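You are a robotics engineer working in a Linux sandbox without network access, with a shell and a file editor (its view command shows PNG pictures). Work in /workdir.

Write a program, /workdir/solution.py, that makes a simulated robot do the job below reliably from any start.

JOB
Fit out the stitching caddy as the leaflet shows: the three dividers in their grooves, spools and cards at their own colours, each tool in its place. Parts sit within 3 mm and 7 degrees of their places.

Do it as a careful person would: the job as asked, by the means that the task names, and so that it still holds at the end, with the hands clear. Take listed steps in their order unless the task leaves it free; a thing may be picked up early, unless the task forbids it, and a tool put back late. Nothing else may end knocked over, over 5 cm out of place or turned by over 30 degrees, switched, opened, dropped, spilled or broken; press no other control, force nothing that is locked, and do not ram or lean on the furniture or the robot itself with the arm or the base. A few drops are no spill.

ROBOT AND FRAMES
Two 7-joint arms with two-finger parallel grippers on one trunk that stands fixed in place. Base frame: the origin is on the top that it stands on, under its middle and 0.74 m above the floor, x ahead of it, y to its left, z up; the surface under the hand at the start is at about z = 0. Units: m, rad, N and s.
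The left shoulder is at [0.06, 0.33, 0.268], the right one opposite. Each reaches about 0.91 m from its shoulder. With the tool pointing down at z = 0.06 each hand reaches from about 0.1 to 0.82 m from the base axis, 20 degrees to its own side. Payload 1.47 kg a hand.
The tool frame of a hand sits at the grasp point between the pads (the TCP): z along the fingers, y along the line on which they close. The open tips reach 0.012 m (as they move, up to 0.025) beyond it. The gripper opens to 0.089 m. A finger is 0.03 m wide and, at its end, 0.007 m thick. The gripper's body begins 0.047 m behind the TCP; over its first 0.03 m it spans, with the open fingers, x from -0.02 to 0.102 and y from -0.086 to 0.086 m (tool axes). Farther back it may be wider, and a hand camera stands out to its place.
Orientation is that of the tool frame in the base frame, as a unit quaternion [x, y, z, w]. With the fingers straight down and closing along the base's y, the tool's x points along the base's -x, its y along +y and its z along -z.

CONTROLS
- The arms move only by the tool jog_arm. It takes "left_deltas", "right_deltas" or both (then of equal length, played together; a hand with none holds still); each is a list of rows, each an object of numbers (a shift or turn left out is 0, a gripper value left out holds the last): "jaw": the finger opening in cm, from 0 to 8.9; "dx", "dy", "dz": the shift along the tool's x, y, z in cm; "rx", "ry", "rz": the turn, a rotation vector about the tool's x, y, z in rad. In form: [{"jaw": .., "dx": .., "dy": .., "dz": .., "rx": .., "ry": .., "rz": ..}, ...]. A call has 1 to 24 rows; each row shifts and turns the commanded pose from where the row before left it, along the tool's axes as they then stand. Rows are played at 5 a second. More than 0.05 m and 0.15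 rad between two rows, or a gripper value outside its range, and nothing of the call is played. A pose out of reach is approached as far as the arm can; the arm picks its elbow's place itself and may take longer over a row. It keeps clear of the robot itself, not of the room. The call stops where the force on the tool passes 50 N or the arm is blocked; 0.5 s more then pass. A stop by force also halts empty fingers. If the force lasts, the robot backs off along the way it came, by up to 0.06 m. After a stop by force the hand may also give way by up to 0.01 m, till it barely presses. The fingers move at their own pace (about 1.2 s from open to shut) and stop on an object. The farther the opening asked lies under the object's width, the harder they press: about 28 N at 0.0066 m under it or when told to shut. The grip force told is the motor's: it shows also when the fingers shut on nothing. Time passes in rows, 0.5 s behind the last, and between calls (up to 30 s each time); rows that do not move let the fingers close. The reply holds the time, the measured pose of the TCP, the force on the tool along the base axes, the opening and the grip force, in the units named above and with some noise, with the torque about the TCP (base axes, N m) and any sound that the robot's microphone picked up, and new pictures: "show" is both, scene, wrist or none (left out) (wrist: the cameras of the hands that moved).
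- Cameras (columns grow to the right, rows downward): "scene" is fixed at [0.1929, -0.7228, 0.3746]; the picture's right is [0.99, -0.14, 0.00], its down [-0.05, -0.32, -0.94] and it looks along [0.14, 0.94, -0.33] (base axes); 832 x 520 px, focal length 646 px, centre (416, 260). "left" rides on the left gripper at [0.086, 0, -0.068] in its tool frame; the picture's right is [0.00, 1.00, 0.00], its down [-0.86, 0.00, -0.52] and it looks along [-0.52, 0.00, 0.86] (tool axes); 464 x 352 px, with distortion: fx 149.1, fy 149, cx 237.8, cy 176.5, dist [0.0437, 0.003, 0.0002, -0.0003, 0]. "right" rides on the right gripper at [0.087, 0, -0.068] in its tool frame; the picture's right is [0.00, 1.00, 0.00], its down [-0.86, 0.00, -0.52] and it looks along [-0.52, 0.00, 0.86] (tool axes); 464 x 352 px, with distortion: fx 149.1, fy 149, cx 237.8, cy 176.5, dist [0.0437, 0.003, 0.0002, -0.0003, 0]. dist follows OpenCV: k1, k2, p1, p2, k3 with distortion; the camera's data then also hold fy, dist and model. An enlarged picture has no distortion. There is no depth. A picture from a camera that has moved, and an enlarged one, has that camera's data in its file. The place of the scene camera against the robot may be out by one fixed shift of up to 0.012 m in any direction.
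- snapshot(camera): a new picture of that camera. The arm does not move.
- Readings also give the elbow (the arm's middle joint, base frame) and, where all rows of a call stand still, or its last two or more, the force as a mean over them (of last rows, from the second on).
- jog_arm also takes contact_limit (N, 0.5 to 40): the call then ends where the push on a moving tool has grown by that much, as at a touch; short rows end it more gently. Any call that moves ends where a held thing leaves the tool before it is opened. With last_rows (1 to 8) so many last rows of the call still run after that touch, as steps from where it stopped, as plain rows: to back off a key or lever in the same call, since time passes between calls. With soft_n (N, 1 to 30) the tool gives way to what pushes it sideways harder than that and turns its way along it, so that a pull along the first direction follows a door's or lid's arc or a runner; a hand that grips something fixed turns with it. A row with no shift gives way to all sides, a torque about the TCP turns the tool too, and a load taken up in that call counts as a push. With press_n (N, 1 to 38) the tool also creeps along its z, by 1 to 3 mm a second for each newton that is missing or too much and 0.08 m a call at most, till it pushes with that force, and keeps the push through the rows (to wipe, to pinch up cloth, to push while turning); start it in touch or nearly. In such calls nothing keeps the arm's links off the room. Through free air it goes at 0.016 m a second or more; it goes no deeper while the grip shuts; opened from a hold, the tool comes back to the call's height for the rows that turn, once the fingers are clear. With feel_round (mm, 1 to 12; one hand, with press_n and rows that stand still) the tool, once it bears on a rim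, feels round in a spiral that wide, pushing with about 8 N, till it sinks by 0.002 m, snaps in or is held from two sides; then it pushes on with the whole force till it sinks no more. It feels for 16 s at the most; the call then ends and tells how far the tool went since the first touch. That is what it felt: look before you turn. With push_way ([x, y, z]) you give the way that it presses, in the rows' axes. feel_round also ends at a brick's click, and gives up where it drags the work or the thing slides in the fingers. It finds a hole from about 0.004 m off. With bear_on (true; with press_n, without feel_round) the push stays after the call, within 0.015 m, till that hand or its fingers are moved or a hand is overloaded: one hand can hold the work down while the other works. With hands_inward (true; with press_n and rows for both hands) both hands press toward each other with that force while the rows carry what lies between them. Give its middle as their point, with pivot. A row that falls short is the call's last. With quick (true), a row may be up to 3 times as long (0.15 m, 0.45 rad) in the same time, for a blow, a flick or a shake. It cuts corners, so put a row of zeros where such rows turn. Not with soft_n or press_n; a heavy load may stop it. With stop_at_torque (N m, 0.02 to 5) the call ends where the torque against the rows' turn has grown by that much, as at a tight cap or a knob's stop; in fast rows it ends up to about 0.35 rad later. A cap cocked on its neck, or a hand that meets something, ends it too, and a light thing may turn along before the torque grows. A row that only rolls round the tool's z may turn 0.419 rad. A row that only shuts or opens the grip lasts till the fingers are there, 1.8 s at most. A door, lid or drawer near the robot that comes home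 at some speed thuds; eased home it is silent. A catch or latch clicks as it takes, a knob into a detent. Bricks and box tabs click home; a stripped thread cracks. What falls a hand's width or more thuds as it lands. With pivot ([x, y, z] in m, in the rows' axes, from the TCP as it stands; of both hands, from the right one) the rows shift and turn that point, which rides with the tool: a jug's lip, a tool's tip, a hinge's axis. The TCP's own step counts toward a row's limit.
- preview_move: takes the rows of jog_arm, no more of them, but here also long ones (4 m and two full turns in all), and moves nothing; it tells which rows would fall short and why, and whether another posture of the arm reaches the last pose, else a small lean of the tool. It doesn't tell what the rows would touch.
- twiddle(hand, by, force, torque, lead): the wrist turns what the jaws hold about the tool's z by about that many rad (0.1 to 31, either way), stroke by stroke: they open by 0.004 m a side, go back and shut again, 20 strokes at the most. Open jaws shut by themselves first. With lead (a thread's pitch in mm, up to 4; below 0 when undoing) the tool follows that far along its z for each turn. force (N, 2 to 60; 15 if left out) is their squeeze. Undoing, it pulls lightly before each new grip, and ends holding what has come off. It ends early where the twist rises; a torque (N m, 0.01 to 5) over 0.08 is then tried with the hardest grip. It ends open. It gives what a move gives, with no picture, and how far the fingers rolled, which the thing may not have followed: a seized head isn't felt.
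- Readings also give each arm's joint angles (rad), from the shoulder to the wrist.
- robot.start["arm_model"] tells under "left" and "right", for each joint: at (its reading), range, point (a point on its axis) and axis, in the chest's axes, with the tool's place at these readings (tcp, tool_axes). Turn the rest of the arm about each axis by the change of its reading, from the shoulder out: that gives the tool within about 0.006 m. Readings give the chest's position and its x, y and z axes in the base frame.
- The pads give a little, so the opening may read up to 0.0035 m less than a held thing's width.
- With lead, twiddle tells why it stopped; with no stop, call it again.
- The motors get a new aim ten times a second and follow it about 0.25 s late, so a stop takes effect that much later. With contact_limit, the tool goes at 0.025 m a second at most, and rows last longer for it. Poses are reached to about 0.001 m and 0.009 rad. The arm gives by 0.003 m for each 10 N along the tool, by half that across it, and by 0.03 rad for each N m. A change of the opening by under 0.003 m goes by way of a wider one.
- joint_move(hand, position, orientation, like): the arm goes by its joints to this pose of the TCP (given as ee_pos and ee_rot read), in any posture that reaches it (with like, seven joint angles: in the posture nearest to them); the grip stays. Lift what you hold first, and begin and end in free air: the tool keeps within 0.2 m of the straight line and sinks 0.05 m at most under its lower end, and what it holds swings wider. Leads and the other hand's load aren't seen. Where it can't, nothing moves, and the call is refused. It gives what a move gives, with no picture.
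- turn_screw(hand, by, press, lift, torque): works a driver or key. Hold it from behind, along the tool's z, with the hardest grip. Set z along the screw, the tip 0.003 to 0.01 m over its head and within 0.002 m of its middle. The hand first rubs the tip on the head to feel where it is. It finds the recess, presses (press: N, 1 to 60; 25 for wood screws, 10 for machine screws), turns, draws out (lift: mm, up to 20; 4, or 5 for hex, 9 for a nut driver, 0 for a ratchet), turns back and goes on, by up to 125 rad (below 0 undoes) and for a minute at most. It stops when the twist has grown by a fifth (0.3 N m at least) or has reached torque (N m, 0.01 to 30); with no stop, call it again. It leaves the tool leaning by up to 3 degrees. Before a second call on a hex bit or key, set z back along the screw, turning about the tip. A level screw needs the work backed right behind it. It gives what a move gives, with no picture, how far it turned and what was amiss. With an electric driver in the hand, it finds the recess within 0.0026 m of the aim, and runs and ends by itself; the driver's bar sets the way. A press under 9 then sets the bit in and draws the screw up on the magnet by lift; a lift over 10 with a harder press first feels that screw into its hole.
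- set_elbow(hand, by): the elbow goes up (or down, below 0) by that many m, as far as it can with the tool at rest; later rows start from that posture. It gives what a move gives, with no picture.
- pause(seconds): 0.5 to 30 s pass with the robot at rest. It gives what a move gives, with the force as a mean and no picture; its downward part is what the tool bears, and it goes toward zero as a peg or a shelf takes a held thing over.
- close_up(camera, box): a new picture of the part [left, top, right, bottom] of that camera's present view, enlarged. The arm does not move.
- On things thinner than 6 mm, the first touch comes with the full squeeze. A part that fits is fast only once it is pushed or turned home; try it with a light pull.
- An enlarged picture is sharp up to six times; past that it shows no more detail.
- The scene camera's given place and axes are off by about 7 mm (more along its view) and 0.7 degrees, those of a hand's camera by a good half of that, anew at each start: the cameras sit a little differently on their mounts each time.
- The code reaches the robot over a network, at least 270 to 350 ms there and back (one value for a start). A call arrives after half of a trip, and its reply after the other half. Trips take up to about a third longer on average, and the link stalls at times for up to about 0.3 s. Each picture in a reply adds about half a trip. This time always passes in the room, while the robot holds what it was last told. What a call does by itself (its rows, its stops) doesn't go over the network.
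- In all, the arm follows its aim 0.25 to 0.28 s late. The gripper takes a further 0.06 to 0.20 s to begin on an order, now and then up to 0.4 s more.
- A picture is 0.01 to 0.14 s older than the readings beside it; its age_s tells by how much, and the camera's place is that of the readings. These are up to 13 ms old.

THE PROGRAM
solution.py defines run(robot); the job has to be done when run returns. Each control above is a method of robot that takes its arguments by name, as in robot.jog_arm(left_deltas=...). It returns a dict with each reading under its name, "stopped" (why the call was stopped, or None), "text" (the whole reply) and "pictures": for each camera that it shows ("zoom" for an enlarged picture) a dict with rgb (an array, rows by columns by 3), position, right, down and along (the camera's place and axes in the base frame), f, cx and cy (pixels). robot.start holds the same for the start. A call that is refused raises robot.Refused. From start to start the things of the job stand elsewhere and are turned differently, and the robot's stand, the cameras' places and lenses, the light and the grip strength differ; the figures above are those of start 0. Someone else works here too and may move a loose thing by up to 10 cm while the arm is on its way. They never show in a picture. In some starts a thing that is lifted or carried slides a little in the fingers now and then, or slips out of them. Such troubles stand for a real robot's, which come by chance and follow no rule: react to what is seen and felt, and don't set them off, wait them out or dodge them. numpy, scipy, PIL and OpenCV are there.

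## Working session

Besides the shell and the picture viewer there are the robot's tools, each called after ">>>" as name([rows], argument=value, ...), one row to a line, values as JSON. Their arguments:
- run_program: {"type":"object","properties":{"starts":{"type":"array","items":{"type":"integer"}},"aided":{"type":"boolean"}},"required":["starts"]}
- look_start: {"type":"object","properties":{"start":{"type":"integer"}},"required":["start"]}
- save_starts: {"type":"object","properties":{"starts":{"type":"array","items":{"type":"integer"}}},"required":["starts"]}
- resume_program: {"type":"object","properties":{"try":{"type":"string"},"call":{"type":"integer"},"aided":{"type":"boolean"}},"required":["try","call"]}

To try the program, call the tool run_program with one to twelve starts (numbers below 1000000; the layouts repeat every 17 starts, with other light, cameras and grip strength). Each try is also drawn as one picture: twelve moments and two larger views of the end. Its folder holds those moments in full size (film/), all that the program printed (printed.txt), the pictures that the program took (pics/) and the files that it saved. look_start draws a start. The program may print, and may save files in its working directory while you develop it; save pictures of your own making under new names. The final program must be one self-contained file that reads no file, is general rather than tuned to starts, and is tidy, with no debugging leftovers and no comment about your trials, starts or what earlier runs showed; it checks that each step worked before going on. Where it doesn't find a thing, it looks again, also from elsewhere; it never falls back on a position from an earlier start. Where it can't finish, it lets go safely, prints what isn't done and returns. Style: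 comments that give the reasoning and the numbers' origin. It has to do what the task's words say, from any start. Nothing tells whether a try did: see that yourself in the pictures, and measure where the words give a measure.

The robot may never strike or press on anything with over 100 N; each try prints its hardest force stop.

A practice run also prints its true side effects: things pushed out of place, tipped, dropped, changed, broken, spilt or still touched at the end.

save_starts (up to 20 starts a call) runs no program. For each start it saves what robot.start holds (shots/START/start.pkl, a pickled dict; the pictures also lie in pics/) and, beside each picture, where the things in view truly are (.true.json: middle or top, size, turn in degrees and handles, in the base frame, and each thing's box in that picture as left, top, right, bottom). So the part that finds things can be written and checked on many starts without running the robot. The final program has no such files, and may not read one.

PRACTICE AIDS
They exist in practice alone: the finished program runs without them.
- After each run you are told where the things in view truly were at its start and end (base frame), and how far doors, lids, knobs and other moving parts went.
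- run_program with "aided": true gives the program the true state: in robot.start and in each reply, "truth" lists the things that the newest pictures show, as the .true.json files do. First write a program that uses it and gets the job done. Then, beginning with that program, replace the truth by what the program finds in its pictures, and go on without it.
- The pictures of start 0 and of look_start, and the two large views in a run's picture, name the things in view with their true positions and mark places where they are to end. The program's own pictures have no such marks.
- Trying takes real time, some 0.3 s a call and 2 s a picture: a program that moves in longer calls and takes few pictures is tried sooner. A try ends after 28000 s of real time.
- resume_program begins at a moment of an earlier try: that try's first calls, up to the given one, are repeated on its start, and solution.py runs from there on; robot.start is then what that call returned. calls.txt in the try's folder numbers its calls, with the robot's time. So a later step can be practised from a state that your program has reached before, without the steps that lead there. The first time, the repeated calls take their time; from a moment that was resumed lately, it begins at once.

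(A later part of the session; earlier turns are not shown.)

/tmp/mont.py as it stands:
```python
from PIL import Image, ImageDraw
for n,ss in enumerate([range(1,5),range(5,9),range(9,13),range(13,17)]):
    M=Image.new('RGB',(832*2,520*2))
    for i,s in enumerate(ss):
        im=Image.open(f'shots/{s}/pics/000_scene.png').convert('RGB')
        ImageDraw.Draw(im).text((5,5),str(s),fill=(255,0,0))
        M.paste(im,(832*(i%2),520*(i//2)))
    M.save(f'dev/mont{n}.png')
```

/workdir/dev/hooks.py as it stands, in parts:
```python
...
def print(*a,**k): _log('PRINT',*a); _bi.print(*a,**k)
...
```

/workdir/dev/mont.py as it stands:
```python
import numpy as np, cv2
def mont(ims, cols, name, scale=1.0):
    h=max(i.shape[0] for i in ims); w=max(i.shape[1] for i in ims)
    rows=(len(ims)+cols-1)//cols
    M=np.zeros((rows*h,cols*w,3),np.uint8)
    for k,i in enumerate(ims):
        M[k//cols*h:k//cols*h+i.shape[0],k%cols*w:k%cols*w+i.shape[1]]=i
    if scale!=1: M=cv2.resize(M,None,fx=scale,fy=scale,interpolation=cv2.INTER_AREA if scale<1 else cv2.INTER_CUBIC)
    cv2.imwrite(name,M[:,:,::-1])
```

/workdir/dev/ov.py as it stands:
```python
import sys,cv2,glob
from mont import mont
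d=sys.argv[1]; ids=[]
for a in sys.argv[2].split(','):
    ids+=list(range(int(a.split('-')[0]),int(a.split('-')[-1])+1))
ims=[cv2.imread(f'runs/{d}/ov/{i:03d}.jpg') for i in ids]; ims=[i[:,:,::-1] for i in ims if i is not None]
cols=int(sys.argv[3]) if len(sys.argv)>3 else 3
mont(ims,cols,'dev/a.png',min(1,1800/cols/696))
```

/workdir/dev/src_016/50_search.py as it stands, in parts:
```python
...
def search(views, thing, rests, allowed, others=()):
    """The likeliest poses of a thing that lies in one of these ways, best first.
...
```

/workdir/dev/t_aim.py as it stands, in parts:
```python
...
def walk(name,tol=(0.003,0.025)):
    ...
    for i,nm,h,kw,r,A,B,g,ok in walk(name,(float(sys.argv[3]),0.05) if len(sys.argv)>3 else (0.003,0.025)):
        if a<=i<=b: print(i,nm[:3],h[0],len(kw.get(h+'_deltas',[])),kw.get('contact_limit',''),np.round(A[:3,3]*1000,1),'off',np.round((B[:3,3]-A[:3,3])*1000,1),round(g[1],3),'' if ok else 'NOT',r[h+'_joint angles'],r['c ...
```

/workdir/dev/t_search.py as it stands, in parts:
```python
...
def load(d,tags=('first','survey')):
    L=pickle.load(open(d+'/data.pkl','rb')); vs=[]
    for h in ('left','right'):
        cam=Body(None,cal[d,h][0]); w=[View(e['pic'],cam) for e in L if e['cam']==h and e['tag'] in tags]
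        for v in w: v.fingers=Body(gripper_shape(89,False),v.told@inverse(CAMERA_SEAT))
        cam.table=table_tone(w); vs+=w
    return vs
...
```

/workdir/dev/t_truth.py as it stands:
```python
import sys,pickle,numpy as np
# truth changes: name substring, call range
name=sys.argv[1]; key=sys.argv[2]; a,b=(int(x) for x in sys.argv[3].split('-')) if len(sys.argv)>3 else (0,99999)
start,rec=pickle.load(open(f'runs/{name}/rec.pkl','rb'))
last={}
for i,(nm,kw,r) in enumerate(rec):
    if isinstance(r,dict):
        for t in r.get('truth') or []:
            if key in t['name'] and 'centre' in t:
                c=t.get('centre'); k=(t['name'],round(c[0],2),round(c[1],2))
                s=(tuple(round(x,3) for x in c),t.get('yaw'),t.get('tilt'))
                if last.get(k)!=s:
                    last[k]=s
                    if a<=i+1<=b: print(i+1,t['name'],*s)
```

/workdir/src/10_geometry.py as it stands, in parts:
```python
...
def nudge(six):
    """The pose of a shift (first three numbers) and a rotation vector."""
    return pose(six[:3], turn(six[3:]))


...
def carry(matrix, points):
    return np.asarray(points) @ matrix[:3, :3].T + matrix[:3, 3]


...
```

```bash
cd /workdir; cat > dev/t_meet.py <<'EOF'
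from t_aim import *
good=[];bad=[]
def clear(T,h):
    o=np.array([0.06,-0.33 if h=='left' else 0.33])
    d=lambda p:np.linalg.norm(carry(T,np.array(p,float))[:2]-o)
    return d([0,0,0]),d([0,0,-.12]),d([0,0,-.25]),d([.1,0,-.085]),T[2,3]
for name in sys.argv[1:]:
    start,rec=pickle.load(open(f'runs/{name}/rec.pkl','rb')); aims={}
    W={i:(h,A if ok else B,B) for i,nm,h,kw,r,A,B,g,ok in walk(name,(0.008,0.04))}
    for i,(nm,kw,r) in enumerate(rec):
        if i+1 in W: aims[W[i+1][0]]=W[i+1][1]; good.append(clear(W[i+1][2],W[i+1][0]))
        if nm=='preview_move' and isinstance(r,dict):
            h='left' if 'left_deltas' in kw else 'right'; a=aims[h]; P=[]
            for row in kw[h+'_deltas']: a=a@nudge(np.array([row['dx']/100,row['dy']/100,row['dz']/100,row['rx'],row['ry'],row['rz']])); P.append(a)
            m=re.search(r'\(row (\d+): ([^;]*); short by ([\d.]+) m',r['text'])
            if not m: good+=[clear(p,h) for p in P]
            else: k=int(m[1])-1; bad.append((m[2][8:],float(m[3]),h,np.round(clear(P[k],h),3),P[k][:3,3].round(2),P[k][:3,2].round(2)))
g=np.array(good); g=g[np.argsort(g[:,2])[:6]].round(3),g[np.argsort(g[:,3])[:6]].round(3),g[np.argsort(g[:,0])[:4]].round(3)
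for x in g: print(x)
seen=set()
for b in sorted(bad,key=lambda b:-b[3][2]):
    k=tuple((b[3]*40).round())
    if k not in seen: seen.add(k); print(*b)
EOF
python3 dev/t_meet.py 017_start0 017_start1 017_start2 017_start5 017_start9 017_start12 | head -70
```

```text
[[0.243 0.202 0.16  0.17  0.201]
 [0.244 0.203 0.161 0.17  0.176]
 [0.242 0.202 0.161 0.17  0.219]
 [0.24  0.201 0.161 0.166 0.179]
 [0.243 0.203 0.161 0.17  0.201]
 [0.242 0.202 0.161 0.169 0.178]]
[[0.249 0.232 0.214 0.153 0.135]
 [0.249 0.232 0.213 0.154 0.199]
 [0.25  0.233 0.215 0.155 0.07 ]
 [0.251 0.234 0.216 0.157 0.133]
 [0.251 0.234 0.216 0.157 0.067]
 [0.251 0.234 0.216 0.157 0.054]]
[[0.173 0.207 0.245 0.292 0.069]
 [0.173 0.208 0.245 0.292 0.07 ]
 [0.173 0.208 0.246 0.292 0.07 ]
 [0.173 0.208 0.246 0.292 0.07 ]]
would meet the other arm 0.112 left [0.173 0.205 0.241 0.286 0.155] [ 0.21 -0.25  0.15] [-0.3   0.   -0.96]
would meet the other arm 0.115 left [0.173 0.2   0.233 0.274 0.155] [ 0.21 -0.25  0.15] [-0.29  0.08 -0.96]
would meet the other arm 0.049 right [0.212 0.212 0.212 0.113 0.208] [0.16 0.15 0.21] [ 0. -0. -1.]
would meet the other arm 0.001 right [0.207 0.207 0.207 0.246 0.18 ] [0.24 0.22 0.18] [-0. -0. -1.]
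would meet the other arm 0.013 right [0.206 0.206 0.206 0.239 0.23 ] [0.24 0.22 0.23] [-0. -0. -1.]
would meet the other arm 0.01 right [0.204 0.204 0.204 0.205 0.2  ] [0.23 0.22 0.2 ] [-0.  0. -1.]
would meet the other arm 0.036 left [0.226 0.208 0.188 0.115 0.207] [ 0.16 -0.13  0.21] [ 0.06  0.14 -0.99]
would meet the other arm 0.091 left [0.138 0.158 0.185 0.122 0.154] [ 0.16 -0.24  0.15] [ 0.08 -0.29 -0.96]
would meet the other arm 0.135 left [0.184 0.183 0.183 0.113 0.155] [ 0.22 -0.25  0.15] [ 0. -0. -1.]
would meet the other arm 0.097 left [0.184 0.183 0.183 0.138 0.155] [ 0.22 -0.25  0.15] [ 0.  0. -1.]
would meet the other arm 0.036 left [0.183 0.183 0.183 0.164 0.155] [ 0.22 -0.25  0.15] [ 0.  0. -1.]
would meet the other arm 0.055 left [0.182 0.183 0.183 0.282 0.155] [ 0.22 -0.25  0.15] [-0.  0. -1.]
would meet the other arm 0.04 left [0.183 0.183 0.182 0.189 0.155] [ 0.22 -0.25  0.15] [ 0.  0. -1.]
would meet the other arm 0.018 right [0.175 0.175 0.175 0.267 0.19 ] [0.17 0.19 0.19] [-0. -0. -1.]
would meet the other arm 0.022 right [0.175 0.175 0.174 0.261 0.19 ] [0.17 0.19 0.19] [-0. -0. -1.]
would meet the other arm 0.053 left [0.137 0.15  0.17  0.139 0.154] [ 0.16 -0.24  0.15] [ 0.15 -0.26 -0.96]
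would meet the other arm 0.112 left [0.169 0.169 0.169 0.251 0.155] [ 0.21 -0.25  0.15] [ 0.  0. -1.]
would meet the other arm 0.091 left [0.169 0.169 0.169 0.22  0.155] [ 0.21 -0.25  0.15] [ 0.  0. -1.]
would meet the other arm 0.021 right [0.242 0.199 0.164 0.163 0.155] [0.03 0.09 0.16] [-0.35 -0.35 -0.86]
would meet the other arm 0.071 left [0.136 0.14  0.153 0.154 0.154] [ 0.16 -0.24  0.15] [ 0.21 -0.21 -0.96]
would meet the other arm 0.02 left [0.245 0.191 0.144 0.143 0.155] [ 0.17 -0.11  0.15] [-0.03  0.55 -0.84]
would meet the other arm 0.025 left [0.244 0.187 0.139 0.14  0.155] [ 0.17 -0.11  0.15] [-0.04  0.59 -0.81]
would meet the other arm 0.084 left [0.136 0.136 0.136 0.152 0.155] [ 0.16 -0.24  0.15] [-0. -0. -1.]
would meet the other arm 0.086 left [0.136 0.136 0.136 0.173 0.155] [ 0.16 -0.24  0.15] [-0. -0. -1.]
would meet the other arm 0.079 left [0.135 0.135 0.135 0.22  0.155] [ 0.16 -0.24  0.15] [-0. -0. -1.]
would meet the other arm 0.031 left [0.245 0.186 0.128 0.142 0.155] [ 0.17 -0.11  0.16] [ 0.05  0.54 -0.84]
would meet the other arm 0.12 right [0.114 0.114 0.114 0.211 0.155] [0.16 0.28 0.16] [-0. -0. -1.]
would meet the other arm 0.188 right [0.114 0.114 0.114 0.061 0.155] [0.16 0.28 0.16] [ 0.  0. -1.]
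would meet the other arm 0.116 right [0.111 0.112 0.112 0.105 0.155] [0.11 0.23 0.15] [-0.  0. -1.]
would meet the other arm 0.097 right [0.112 0.112 0.112 0.128 0.155] [0.11 0.23 0.15] [-0.  0. -1.]
would meet the other arm 0.101 right [0.112 0.112 0.112 0.149 0.155] [0.11 0.23 0.15] [-0.  0. -1.]
would meet the other arm 0.104 left [0.132 0.116 0.111 0.122 0.155] [ 0.16 -0.24  0.15] [ 0.29 -0.08 -0.96]
would meet the other arm 0.137 right [0.111 0.111 0.111 0.08  0.155] [0.11 0.23 0.15] [-0. -0. -1.]
would meet the other arm 0.146 right [0.111 0.111 0.111 0.054 0.155] [0.11 0.23 0.15] [-0. -0. -1.]
would meet the other arm 0.151 right [0.111 0.111 0.111 0.028 0.155] [0.11 0.23 0.15] [-0. -0. -1.]
would meet the other arm 0.154 right [0.111 0.111 0.111 0.011 0.155] [0.11 0.23 0.15] [-0. -0. -1.]
would meet the other arm 0.105 left [0.129 0.095 0.059 0.199 0.154] [ 0.16 -0.24  0.15] [ 0.26  0.15 -0.96]
would meet the other arm 0.164 left [0.131 0.095 0.057 0.014 0.155] [ 0.16 -0.24  0.15] [ 0.21  0.21 -0.96]
```

```bash
cd /workdir; awk -F'[][]' '$2>=513 && $2<=584' runs/017_start12/log.txt | grep -v "^\[[0-9]*\] joi" | cut -c1-190 | sed 's/stopped in row.*//; s/contact_limit/c/; s/ q7 [-0-9.]*//; s/ t [0-9.]* / /' | tail -n +8 | head -70
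```

```text
[513]   fit#149 trial q=0.87 col=0.46 moved [0.4, -0.1, 0.5] rot [1.2, -1.6, 0.0] 
[513] SITS green spool True 0.7 2.0
[513]   fit#150 trial q=0.84 col=0.57 moved [0.4, 0.5, 0.6] rot [0.3, -0.9, -0.0] 
[513] SITS yellow spool True 0.7 0.9
[513]   fit#151 trial q=0.91 col=0.52 moved [0.1, -0.1, 0.4] rot [-0.2, -1.1, 0.0] 
[513] SITS red spool True 0.4 1.2
[513]   fit#152 trial q=0.83 col=0.23 moved [-0.2, 0.3, 0.0] rot [-0.4, 0.2, 0.2] 
[513]   fit#153 trial q=0.82 col=0.24 moved [0.2, 0.3, -0.2] rot [3.6, -0.5, 0.2] 
[513]   fit#154 trial q=0.84 col=0.23 moved [-0.0, 0.1, -0.2] rot [-4.7, -0.1, 0.4] 
[513] SITS teal card True 0.4 0.7
[513]   fit#155 trial q=0.85 col=0.26 moved [-0.3, -0.5, -0.1] rot [-0.3, -0.0, 0.0] 
[513]   fit#156 trial q=0.87 col=0.27 moved [0.8, -0.5, -0.2] rot [3.8, -2.1, -0.1] 
[513]   fit#157 trial q=0.75 col=0.29 moved [-0.1, 0.1, -0.4] rot [-1.3, -0.6, -0.1] 
[513] SITS orange card True 0.5 2.1
[513]   fit#158 trial q=0.86 col=0.25 moved [-0.4, 0.2, 0.1] rot [0.1, 0.4, -0.2] 
[513]   fit#159 trial q=0.86 col=0.26 moved [-0.4, 0.1, -0.0] rot [3.9, 0.3, -0.2] 
[513]   fit#160 trial q=0.87 col=0.27 moved [-0.1, 0.3, 0.2] rot [-3.8, -0.2, -0.1] 
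[513] SITS purple card True 0.4 0.3
[513]   fit#161 trial q=0.83 col=0.31 moved [-0.6, -0.4, -0.0] rot [0.0, -0.1, -0.3] 
[513]   fit#162 trial q=0.83 col=0.31 moved [-1.2, -0.5, -0.4] rot [4.0, 0.9, -0.7] 
[513]   fit#163 trial q=0.83 col=0.32 moved [-0.6, -0.5, 0.1] rot [-4.1, -0.1, -0.8] 
[513] SITS pink card True 1.0 0.9
[513]   fit#164 trial q=0.85 col=0.15 moved [0.4, -0.1, 0.5] rot [-0.0, 0.0, -0.0] 
[513] SITS thimble True 0.6 0.0
[513]   fit#165 trial q=0.89 col=0.20 moved [-0.5, -0.3, 0.3] rot [-0.6, 0.1, 0.0] 
[513] SITS needle case True 0.6 0.6
[513]   fit#166 trial q=0.88 col=0.42 moved [0.5, 0.4, -0.1] rot [1.1, 0.4, -0.0] 
[513] SITS pincushion True 0.7 1.2
[513] ===== handle divider cpu 177
[514] jog l 3  [322.2, 63.0, 218.9] F [-0.9, 0.7, 0.0] o 88.3 0.1  
[518] PLAN handle divider right 3.09 set_in pick [476.0, 29.0, 81.0] [0.71, 0.55, 0.86] place [315.0, 58.0, 89.0] [0.99, 0.46, 0.52] z [0.0, 0.0, -1.0] [0.0, 0.0, -1.0] gap 0.011 cpu 177
[519] jog r 1  [332.3, -95.8, 259.7] F [0.8, 0.8, -0.2] o 16.9 0.1  
[520] jog r 9  [425.2, 27.7, 161.8] F [-0.4, 0.6, -0.1] o 16.9 0.1  
[521]   fit#167 handle divider q=0.89 col=0.20 moved [0.6, -0.2, -0.0] rot [0.0, -0.0, 0.0] TRUE off [0.3, 0.3, -0.8] tilt 0 yaw -90.0
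[521]   met 0.93
[522] jog r 4  [475.1, 29.7, 162.6] F [-0.6, 0.3, -0.3] o 16.9 0.0  
[523] jog r 19 {'c': 8} [476.5, 30.2, 112.7] F [-0.3, 0.7, -0.2] o 16.9 0.1  
[524]   fit#168 handle divider q=0.90 col=0.15 moved [0.2, 0.2, 0.0] rot [-0.0, -0.0, 0.0] TRUE off [0.5, 0.1, -0.8] tilt 0 yaw -90.0
[524]   met 0.96
[525] jog r 14 {'c': 3} [476.5, 29.9, 80.9] F [-0.1, -0.5, 0.0] o 16.9 0.0  
[526] jog r 1  [476.5, 29.9, 81.0] F [0.3, 0.7, 0.4] o 6.1 26.8  
[527] jog r 7 {'c': 12} [477.2, 29.1, 94.9] F [0.3, 0.2, -0.9] o 6.1 27.2  
[528] jog r 15  [314.8, 55.9, 169.7] F [-0.7, 0.4, -1.1] o 6.1 26.6  
[531]   fit#169 caddy q=0.76 col=-0.04 moved [-0.5, -0.2, 0.0] rot [0.0, 0.0, -0.0] TRUE off [0.9, 1.0, 0.9] tilt 0 yaw -93.0
[531]   fit#170 handle divider q=0.91 col=0.35 moved [0.0, -0.1, -0.5] rot [-0.0, -0.5, -0.0] TRUE off [0.6, 0.8, 0.1] tilt 0 yaw -93.0
[531]   miss [2.64, -0.55, 80.1] in hand [0.3, 0.1, 81.4] rot [-0.0, 0.5, 0.0]
[532] jog r 20 {'c': 4} [316.4, 57.7, 120.9] F [0.7, 0.5, -1.0] o 6.1 26.5  
[535]   fit#171 caddy q=0.75 col=-0.14 moved [-0.2, -0.2, 0.0] rot [0.0, 0.0, -0.0] TRUE off [1.0, 0.8, 0.9] tilt 0 yaw -93.0
[535]   fit#172 handle divider q=0.93 col=0.43 moved [0.2, 0.0, -0.4] rot [-0.0, -0.4, -0.0] TRUE off [0.5, 0.6, 0.4] tilt 0 yaw -93.0
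[535]   miss [0.41, 0.49, 30.83] in hand [0.5, 0.1, 81.9] rot [-0.0, 0.9, 0.0]
[536] jog r 3 {'c': 4} [316.4, 57.8, 120.7] F [-0.1, 0.7, -0.5] o 6.1 26.8  
[537] jog r 3 {'c': 4} [315.4, 58.2, 120.9] F [-0.9, -0.2, -0.3] o 6.1 26.9  
[538] jog r 3 {'c': 4} [316.4, 57.9, 120.5] F [0.0, 0.3, -0.8] o 6.1 27.3  
[539] jog r 3 {'c': 4} [316.7, 57.9, 121.7] F [0.1, 0.3, -0.1] o 6.1 27.0  
[540] jog r 3 {'c': 4} [315.6, 58.2, 121.6] F [-0.8, -0.4, -0.5] o 6.1 26.7  
[541] jog r 3 {'c': 4} [315.8, 58.2, 121.4] F [0.0, -0.3, 0.3] o 6.1 27.0  
[541]   lined [0.64, -0.12, 31.33]
[542] jog r 9 {'c': 3} [316.6, 57.6, 114.6] F [0.4, -0.3, 0.2] o 6.1 27.5  
[543] jog r 16 {'c': 4} [316.3, 58.5, 113.5] F [0.0, 0.6, 0.1] o 6.1 26.9 STOP 
[544] jog r 24 {'press_n': 3} [316.5, 59.0, 112.2] F [0.2, 3.5, 3.1] o 6.1 27.0  
[545] jog r 15 {'c': 4} [316.1, 59.7, 109.9] F [0.3, 3.4, 1.0] o 6.1 26.8 STOP 
[546] jog r 24 {'press_n': 3} [316.5, 58.5, 109.2] F [0.0, 2.0, 2.5] o 6.1 26.5  
[547] jog r 14 {'c': 4} [316.3, 59.9, 106.0] F [0.2, 2.6, 1.7] o 6.1 27.2 STOP 
[548] jog r 24 {'press_n': 3} [316.5, 56.7, 105.7] F [-0.9, 0.3, 2.1] o 6.1 27.1  
[549] jog r 12 {'c': 4} [316.7, 57.2, 105.7] F [1.4, 0.2, 1.4] o 6.1 26.4 STOP 
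[550]   fit#173 caddy q=0.82 col=-0.13 moved [1.5, 0.2, -0.0] rot [0.0, 0.0, 0.0] TRUE off [0.9, 0.4, 0.9] tilt 0 yaw -93.0
[550]   fit#174 trial q=0.68 col=0.31 moved [-2.3, -0.6, -0.0] rot [0.0, -0.0, -0.4] 
[551] jog r 10 {'c': 12} [316.3, 58.3, 130.3] F [0.0, 0.6, 0.0] o 6.1 26.7  
[554]   fit#175 caddy q=0.75 col=-0.14 moved [-0.1, 0.1, -0.0] rot [0.0, 0.0, -0.0] TRUE off [0.8, 0.3, 0.9] tilt 0 yaw -93.0
[554]   fit#176 handle divider q=0.80 col=0.27 moved [-0.3, 0.1, -1.1] rot [0.1, 0.4, 0.0] TRUE off [0.4, -0.8, 2.1] tilt 5 yaw -94.0
```

```bash
cd /workdir; python3 dev/ov.py 017_start9 168,169,171,172,174,175,177,180,183 3; awk -F'[][]' '$2>=476 && $2<=530' runs/017_start9/log.txt | grep -v "^\[[0-9]*\] joi" | cut -c1-190 | sed 's/stopped in row.*//; s/contact_limit/c/; s/ q7 [-0-9.]*//; s/ t [0-9.]* / /' | head -36
```

```text
[476]   fit#146 caddy q=0.86 col=0.14 moved [-0.6, -0.8, -0.0] rot [-0.0, -0.0, 0.2] TRUE off [-1.0, 0.3, 0.9] tilt 0 yaw 165.0
[476]   fit#147 trial q=0.86 col=0.35 moved [-0.2, -0.4, -0.2] rot [-0.1, -0.1, -0.0] 
[476] SITS short divider True 0.5 0.1
[476]   fit#148 trial q=0.92 col=0.46 moved [-0.0, -0.3, -0.8] rot [-0.4, 0.1, 0.1] 
[476] SITS short divider True 0.8 0.4
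[476]   fit#149 trial q=0.92 col=0.51 moved [1.3, -0.1, 0.3] rot [-0.3, -1.0, -0.0] 
[476] SITS blue spool True 1.0 1.1
[476]   fit#150 trial q=0.95 col=0.63 moved [0.4, -0.6, 0.1] rot [0.4, -0.4, -0.0] 
[476] SITS green spool True 0.8 0.5
[476]   fit#151 trial q=0.87 col=0.58 moved [-0.7, -0.5, 0.2] rot [-0.3, 0.2, -0.0] 
[476] SITS yellow spool True 0.8 0.4
[476]   fit#152 trial q=0.90 col=0.62 moved [0.0, -0.2, 0.1] rot [0.2, -0.6, -0.0] 
[476] SITS red spool True 0.3 0.7
[476]   fit#153 trial q=0.87 col=0.15 moved [-0.0, 0.4, 0.1] rot [-0.1, 0.1, 0.1] 
[476]   fit#154 trial q=0.87 col=0.15 moved [-0.0, 0.1, 0.1] rot [3.5, 0.1, 0.1] 
[476]   fit#155 trial q=0.83 col=0.14 moved [0.0, 0.7, 0.1] rot [-3.6, 0.1, -0.1] 
[476] SITS teal card True 0.4 0.1
[476]   fit#156 trial q=0.87 col=0.26 moved [0.4, 0.4, -0.0] rot [-0.3, 0.3, 0.0] 
[476]   fit#157 trial q=0.87 col=0.26 moved [0.3, 0.1, -0.0] rot [3.3, 0.3, 0.1] 
[476]   fit#158 trial q=0.82 col=0.27 moved [0.2, 0.8, -0.6] rot [-1.7, 0.2, -1.1] 
[476] SITS orange card True 0.7 0.4
[476]   fit#159 trial q=0.88 col=0.18 moved [0.1, 0.5, 0.0] rot [0.2, 0.3, -0.1] 
[476]   fit#160 trial q=0.89 col=0.19 moved [0.1, 0.2, 0.0] rot [3.8, 0.2, -0.0] 
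[476]   fit#161 trial q=0.88 col=0.17 moved [0.0, 0.7, -0.1] rot [-3.6, 0.3, -0.2] 
[476] SITS purple card True 0.4 0.3
[476]   fit#162 trial q=0.86 col=0.27 moved [0.7, -0.2, 0.2] rot [-0.0, 0.0, 0.5] 
[476]   fit#163 trial q=0.87 col=0.26 moved [0.7, -0.4, 0.1] rot [3.7, -0.0, 0.5] 
[476]   fit#164 trial q=0.83 col=0.28 moved [0.6, 0.1, 0.1] rot [-3.5, 0.2, 0.2] 
[476] SITS pink card True 0.8 0.3
[476]   fit#165 trial q=0.89 col=0.06 moved [0.3, -0.1, 0.0] rot [0.1, 0.1, -0.0] 
[476] SITS thimble True 0.4 0.1
[476]   fit#166 trial q=0.90 col=0.15 moved [0.0, -0.1, 0.1] rot [-0.1, 0.1, -0.0] 
[476] SITS needle case True 0.2 0.1
[476]   fit#167 trial q=0.98 col=0.45 moved [0.0, -0.3, -0.4] rot [-0.2, -0.2, -0.0] 
[476] SITS pincushion True 0.5 0.3
[476] ===== handle divider cpu 200
```

View /workdir/dev/a.png

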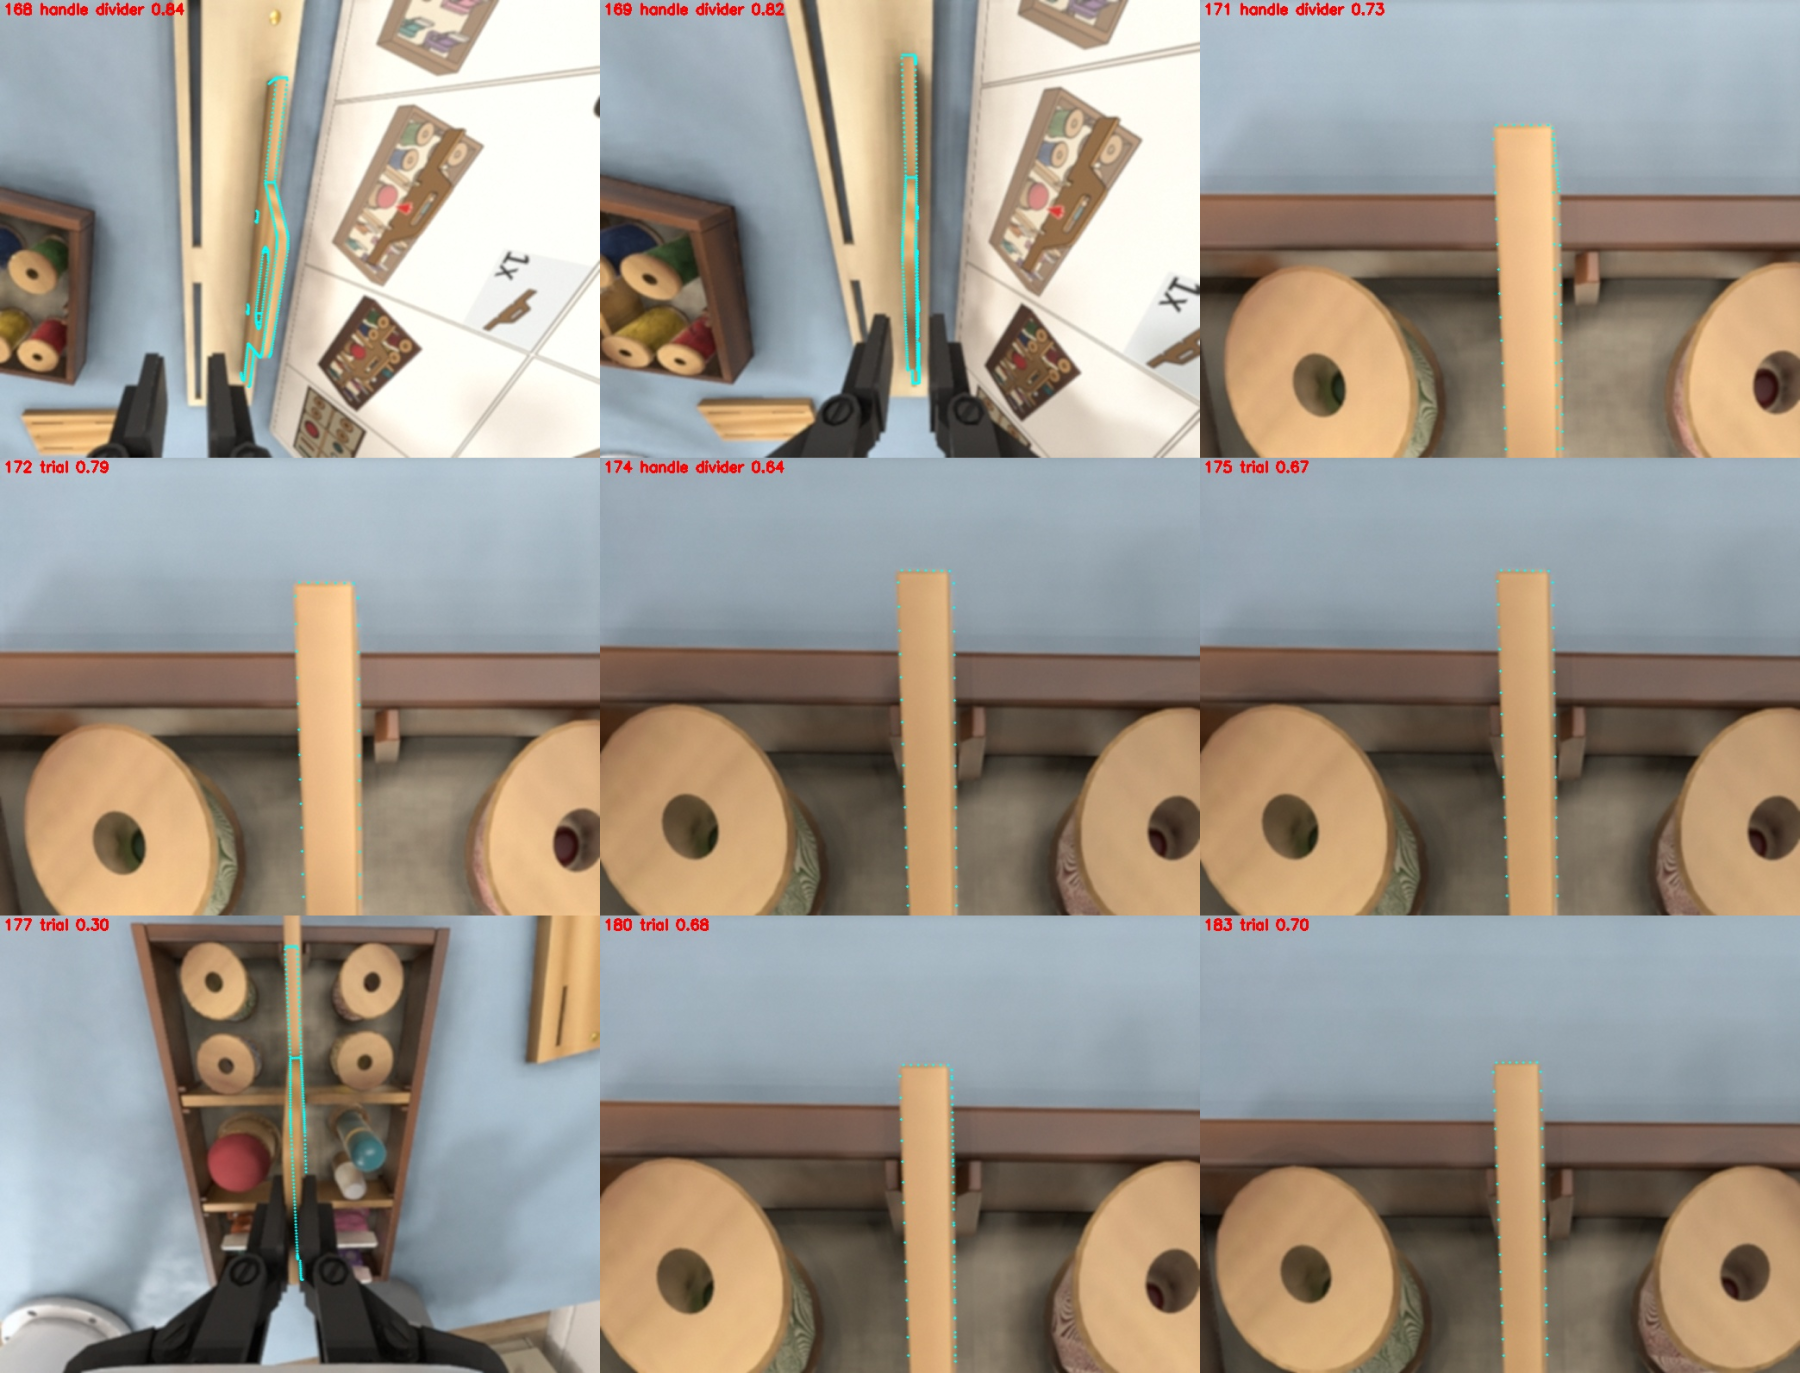

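```bash
cd /workdir; cat > dev/lg.sh <<'EOF'
#!/bin/bash
# log lines of a run from call a to call b, shortened
awk -F'[][]' -v a=$2 -v b=$3 '$2>=a && $2<=b' /workdir/runs/$1/log.txt | grep -v "^\[[0-9]*\] joi\|SITS\|^\[[0-9]*\]    TEXT" | sed "s/stopped in row.*the force.*//; s/{'contact_limit': \([0-9]*\)}/c\1/; s/ q7 [-0-9.]*//; s/ t [0-9.]* / /; s/, /,/g; s/ col=[-0-9.]*//" | cut -c1-${4:-190}
EOF
chmod +x dev/lg.sh; dev/lg.sh 017_start9 478 520; echo; dev/lg.sh 017_start12 554 583;  python3 dev/t_truth.py 017_start9 "handle" 478-666 | head -30;  python3 dev/t_truth.py 017_start12 "handle" 520-584
```

```text
[481] PLAN handle divider right 3.19 set_in pick [477.0,30.0,81.0] [0.71,0.55,0.86] place [222.0,29.0,89.0] [1.15,0.39,-1.4] z [0.0,0.0,-1.0] [0.0,0.0,-1.0] gap 0.011 cpu 201
[482] jog r 1  [332.3,-93.6,259.5] F [0.3,-0.4,0.9] o 16.6 0.1  
[483] jog r 9  [426.5,29.6,159.9] F [0.3,-0.3,0.2] o 16.6 0.0  
[484]   fit#168 handle divider q=0.84 moved [0.4,0.7,-0.0] rot [-0.0,-0.0,-0.0] TRUE off [0.0,-0.2,-0.8] tilt 0 yaw -90.0
[484]   met 0.88
[485] jog r 4  [476.1,30.1,159.7] F [-0.4,-0.3,-0.5] o 16.6 0.1  
[486] jog r 18 c8 [475.8,31.1,111.8] F [-0.1,0.0,1.1] o 16.6 0.0  
[487]   fit#169 handle divider q=0.82 moved [0.1,0.1,0.0] rot [0.0,-0.0,-0.0] TRUE off [0.1,-0.3,-0.8] tilt 0 yaw -90.0
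[487]   met 0.88
[488] jog r 14 c3 [475.2,31.2,81.0] F [-0.1,0.0,-1.1] o 16.6 0.0  
[489] jog r 1  [475.2,31.2,81.0] F [-0.2,-0.3,-0.8] o 6.1 26.8  
[490] jog r 7 c12 [475.7,31.2,94.7] F [-0.1,0.2,-0.1] o 6.1 27.2  
[491] jog r 24  [276.7,38.2,150.8] F [0.3,0.1,-0.3] o 6.1 27.2  
[492] jog r 7  [223.4,28.7,150.9] F [-0.1,-0.2,-0.8] o 6.1 26.6  
[495]   fit#170 caddy q=0.78 moved [0.1,0.0,0.0] rot [0.0,-0.0,-0.0] TRUE off [-0.9,0.3,0.9] tilt 0 yaw 165.0
[495]   fit#171 handle divider q=0.73 moved [-0.3,0.4,-0.3] rot [-0.4,0.0,0.0] TRUE off [-1.3,-0.3,-0.5] tilt 0 yaw 165.0
[495]   fit#172 trial q=0.79 moved [-4.5,1.6,23.0] rot [1.6,8.7,-0.5] 
[495]   miss [3.04,-1.85,84.97] in hand [-4.7,-1.6,57.8] rot [1.6,-8.5,0.5]
[496] jog r 24 c4 [218.9,30.5,109.0] F [0.4,1.0,0.4] o 6.1 26.8 STOP stopped in row 23 (right hand): the forc 
[499]   fit#173 caddy q=0.69 moved [0.2,-0.2,-0.0] rot [0.0,0.0,0.0] TRUE off [-0.8,0.0,0.9] tilt 0 yaw 165.0
[499]   fit#174 handle divider q=0.64 moved [-0.1,-0.4,-0.2] rot [-0.0,0.1,0.2] TRUE off [1.1,-0.9,-22.4] tilt 8 yaw 166.0
[499]   fit#175 trial q=0.67 moved [-2.3,-0.6,14.1] rot [0.6,7.9,0.5] 
[499]   miss [-0.73,-0.27,42.66] in hand [-4.8,-1.2,57.9] rot [1.6,-8.6,0.3]
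[500] jog r 6 c4 [218.8,31.0,108.9] F [0.6,0.6,1.7] o 6.1 26.6 STOP 
[501] jog r 6 c4 [219.1,31.1,108.6] F [-0.3,-0.1,0.3] o 6.1 26.5 STOP 
[502] jog r 6 c4 [218.4,31.1,108.8] F [-0.3,-0.4,1.4] o 6.1 27.0 STOP 
[503] jog r 6 c4 [218.7,30.2,108.4] F [-0.2,-0.4,0.9] o 6.1 26.7 STOP 
[504] jog r 6 c4 [218.6,30.9,108.8] F [0.5,-0.1,1.9] o 6.1 26.5 STOP 
[505] jog r 6 c4 [218.7,30.5,108.4] F [-0.7,0.6,-1.1] o 6.1 26.5 STOP 
[505]   lined [-1.12,-0.3,42.11]
[506] jog r 20 c3 [218.8,31.3,108.3] F [-0.2,-0.3,1.0] o 6.1 27.0 STOP 
[507] jog r 24 {'press_n': 3} [219.0,30.5,107.3] F [0.1,1.5,3.0] o 6.1 26.5  
[508] jog r 19 c3 [218.8,30.7,107.4] F [0.0,0.9,2.0] o 6.1 27.2 STOP 
[509] jog r 24 {'press_n': 3} [218.6,30.2,107.1] F [1.4,1.9,2.8] o 6.1 26.8  
[510] jog r 18 c3 [218.7,31.1,106.9] F [0.9,0.2,2.3] o 6.1 26.4 STOP 
[511] jog r 24 {'press_n': 3} [218.6,30.8,106.4] F [-0.1,0.2,3.8] o 6.1 26.6  
[512] jog r 18 c3 [218.7,31.2,106.5] F [1.1,0.1,1.8] o 6.1 26.9 STOP 
[513]   fit#176 caddy q=0.77 moved [-0.1,0.3,0.0] rot [0.0,0.0,0.0] TRUE off [-0.7,0.3,0.9] tilt 0 yaw 165.0
[513]   fit#177 trial q=0.30 moved [-0.7,-1.5,0.0] rot [-0.0,0.0,1.4] 
[514] jog r 3 c12 [218.5,31.2,106.3] F [-0.6,-0.1,1.2] o 6.1 27.0  
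[517]   fit#178 caddy q=0.73 moved [-0.0,0.0,0.0] rot [0.0,0.0,0.0] TRUE off [-0.8,0.4,0.9] tilt 0 yaw 165.0
[517]   fit#179 handle divider q=0.55 moved [-2.9,-0.2,-0.4] rot [-0.4,0.3,-0.2] TRUE off [1.8,-1.0,-22.7] tilt 6 yaw 166.0
[517]   fit#180 trial q=0.68 moved [-2.9,-1.0,2.4] rot [-0.8,3.8,0.3] 
[517]   miss [2.1,0.37,42.75] in hand [-7.3,-0.2,55.2] rot [0.8,-12.4,-0.1]
[518] jog r 10 c4 [217.0,31.0,107.5] F [-0.3,-0.4,0.0] o 6.1 27.3 STOP 

[554]   fit#175 caddy q=0.75 moved [-0.1,0.1,-0.0] rot [0.0,0.0,-0.0] TRUE off [0.8,0.3,0.9] tilt 0 yaw -93.0
[554]   fit#176 handle divider q=0.80 moved [-0.3,0.1,-1.1] rot [0.1,0.4,0.0] TRUE off [0.4,-0.8,2.1] tilt 5 yaw -94.0
[554]   miss [0.15,0.24,39.12] in hand [0.2,-0.0,82.9] rot [0.0,0.5,0.0]
[555] jog r 6 c4 [315.2,58.3,122.7] F [-0.2,0.3,-0.9] o 6.1 27.3  
[558]   fit#177 caddy q=0.79 moved [-0.0,0.0,0.0] rot [0.0,0.0,0.1] TRUE off [0.8,0.3,0.9] tilt 0 yaw -93.0
[558]   fit#178 handle divider q=0.80 moved [0.6,-0.1,-1.0] rot [-0.0,0.5,-0.0] TRUE off [0.4,-2.2,3.4] tilt 5 yaw -93.0
[558]   miss [-1.2,-0.86,30.87] in hand [0.8,0.1,83.9] rot [0.0,0.0,0.0]
[559] jog r 3 c4 [315.7,56.3,123.1] F [-0.3,-0.7,-0.2] o 6.1 26.6  
[559]   lined [0.06,-0.26,31.27]
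[560] jog r 9 c3 [315.8,56.7,117.1] F [-0.2,-0.4,0.0] o 6.1 26.8  
[561] jog r 16 c4 [314.8,57.0,105.7] F [1.7,-0.7,-0.1] o 6.1 27.2 STOP 
[562] jog r 24 {'press_n': 3} [315.9,56.6,105.9] F [0.1,-0.3,2.1] o 6.1 26.8  
[563] jog r 11 c4 [316.0,57.2,106.1] F [0.4,0.4,1.1] o 6.1 27.4 STOP 
[564] jog r 24 {'press_n': 3} [316.2,56.7,105.7] F [1.1,0.1,2.8] o 6.1 26.9  
[565] jog r 11 c4 [316.1,57.3,105.6] F [0.2,0.1,0.6] o 6.1 26.8 STOP 
[566] jog r 24 {'press_n': 3} [315.3,57.0,105.6] F [1.2,-0.2,2.5] o 6.1 26.4  
[567] jog r 11 c4 [315.1,57.1,105.7] F [-0.5,-0.4,1.1] o 6.1 26.6 STOP 
[568]   fit#179 caddy q=0.82 moved [-0.1,-0.2,0.0] rot [0.0,0.0,-0.0] TRUE off [1.0,0.2,0.9] tilt 0 yaw -93.0
[568]   fit#180 trial q=0.77 moved [0.3,0.9,-0.0] rot [-0.0,0.0,0.0] 
[569] jog r 11 c12 [314.4,56.3,131.2] F [0.4,-1.2,0.1] o 6.1 27.4  
[572]   fit#181 caddy q=0.74 moved [0.1,0.1,0.0] rot [-0.0,0.0,0.0] TRUE off [1.0,0.3,0.9] tilt 0 yaw -93.0
[572]   fit#182 handle divider q=0.71 moved [-0.4,-0.1,-1.0] rot [-0.1,0.2,0.0] TRUE off [0.1,-2.4,4.1] tilt 5 yaw -93.0
[572]   fit#183 trial q=0.84 moved [-6.5,0.2,6.1] rot [0.1,6.1,-0.1] 
[572]   miss [6.6,-1.36,45.27] in hand [-5.7,-0.1,77.8] rot [0.1,-6.1,0.1]
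[573] jog r 11 c4 [315.1,54.5,116.8] F [0.1,-0.3,0.0] o 6.1 27.3  
[576]   fit#184 caddy q=0.74 moved [-0.1,0.1,0.0] rot [0.0,0.0,0.0] TRUE off [0.8,0.2,0.9] tilt 0 yaw -93.0
[576]   fit#185 handle divider q=0.83 moved [0.1,-0.1,-0.5] rot [0.0,-0.4,0.1] TRUE off [0.2,0.0,-2.4] tilt 1 yaw -93.0
[576]   miss [-0.52,-0.62,30.65] in hand [-5.6,-0.0,78.3] rot [0.1,-5.7,0.1]
[577] jog r 3 c4 [315.1,54.7,116.6] F [-0.6,0.0,-0.4] o 6.1 26.8  
[577]   lined [0.15,-0.16,30.42]
[578] jog r 8 c3 [315.1,54.5,111.5] F [0.9,0.3,0.7] o 6.1 26.7  
[579] jog r 16 c4 [315.4,55.6,87.5] F [0.3,-0.2,1.1] o 6.1 26.9 STOP stopped in row 14 (right hand): the forc 
[580] jog r 1  [315.3,55.4,87.4] F [-0.5,0.6,0.0] o 12.9 0.1  
[581] jog r 12 c4 [314.8,52.0,116.9] F [0.8,-0.2,-0.2] o 12.9 0.1  
[582] jog r 3  [315.2,51.7,135.1] F [-0.1,-0.3,0.1] o 12.9 0.1  
[583] jog r 3  [276.0,55.7,133.3] F [0.1,0.4,-0.2] o 12.9 0.0  
489 handle divider (0.475, 0.03, 0.037) -90.0 0
490 handle divider (0.476, 0.03, 0.051) -90.0 0
491 handle divider (0.276, 0.038, 0.107) -171.0 0
492 handle divider (0.223, 0.029, 0.107) 165.0 0
493 handle divider (0.222, 0.029, 0.107) 166.0 0
495 handle divider (0.222, 0.029, 0.107) 165.0 0
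496 handle divider (0.224, 0.028, 0.066) 166.0 8
500 handle divider (0.224, 0.028, 0.065) 166.0 8
501 handle divider (0.224, 0.029, 0.065) 166.0 8
502 handle divider (0.223, 0.029, 0.065) 166.0 8
503 handle divider (0.224, 0.028, 0.065) 165.0 8
504 handle divider (0.223, 0.028, 0.065) 165.0 8
505 handle divider (0.223, 0.028, 0.065) 165.0 7
506 handle divider (0.223, 0.029, 0.065) 166.0 8
507 handle divider (0.223, 0.028, 0.064) 166.0 7
510 handle divider (0.223, 0.029, 0.064) 166.0 7
511 handle divider (0.222, 0.029, 0.063) 166.0 6
518 handle divider (0.222, 0.029, 0.065) 166.0 7
522 handle divider (0.223, 0.029, 0.065) 166.0 8
524 handle divider (0.223, 0.029, 0.066) 165.0 9
525 handle divider (0.224, 0.029, 0.066) 165.0 9
526 handle divider (0.224, 0.028, 0.067) 165.0 9
527 handle divider (0.224, 0.028, 0.067) 165.0 10
528 handle divider (0.224, 0.029, 0.067) 165.0 10
529 handle divider (0.224, 0.028, 0.067) 165.0 10
530 handle divider (0.224, 0.029, 0.066) 165.0 9
532 handle divider (0.223, 0.029, 0.066) 165.0 9
533 handle divider (0.223, 0.029, 0.065) 165.0 8
536 handle divider (0.224, 0.03, 0.063) 165.0 6
540 handle divider (0.224, 0.03, 0.066) 165.0 8
527 handle divider (0.477, 0.03, 0.051) -90.0 0
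528 handle divider (0.315, 0.056, 0.126) -93.0 0
532 handle divider (0.316, 0.058, 0.077) -93.0 0
536 handle divider (0.316, 0.058, 0.077) -93.0 1
539 handle divider (0.316, 0.058, 0.078) -93.0 1
541 handle divider (0.315, 0.058, 0.077) -93.0 1
542 handle divider (0.316, 0.057, 0.071) -93.0 1
543 handle divider (0.316, 0.058, 0.07) -93.0 1
544 handle divider (0.316, 0.058, 0.068) -94.0 1
545 handle divider (0.316, 0.058, 0.066) -93.0 3
546 handle divider (0.316, 0.057, 0.066) -93.0 3
547 handle divider (0.316, 0.058, 0.063) -93.0 5
548 handle divider (0.316, 0.054, 0.063) -94.0 5
549 handle divider (0.316, 0.055, 0.063) -94.0 5
551 handle divider (0.316, 0.056, 0.087) -94.0 5
555 handle divider (0.315, 0.056, 0.08) -93.0 5
559 handle divider (0.315, 0.055, 0.08) -93.0 4
560 handle divider (0.316, 0.055, 0.074) -93.0 4
561 handle divider (0.315, 0.055, 0.063) -93.0 5
562 handle divider (0.316, 0.054, 0.063) -93.0 5
563 handle divider (0.316, 0.055, 0.063) -93.0 5
566 handle divider (0.315, 0.055, 0.063) -93.0 5
569 handle divider (0.314, 0.054, 0.088) -93.0 5
573 handle divider (0.315, 0.057, 0.074) -93.0 1
578 handle divider (0.315, 0.057, 0.069) -93.0 1
579 handle divider (0.315, 0.057, 0.045) -93.0 0
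580 handle divider (0.316, 0.057, 0.045) -93.0 0
```

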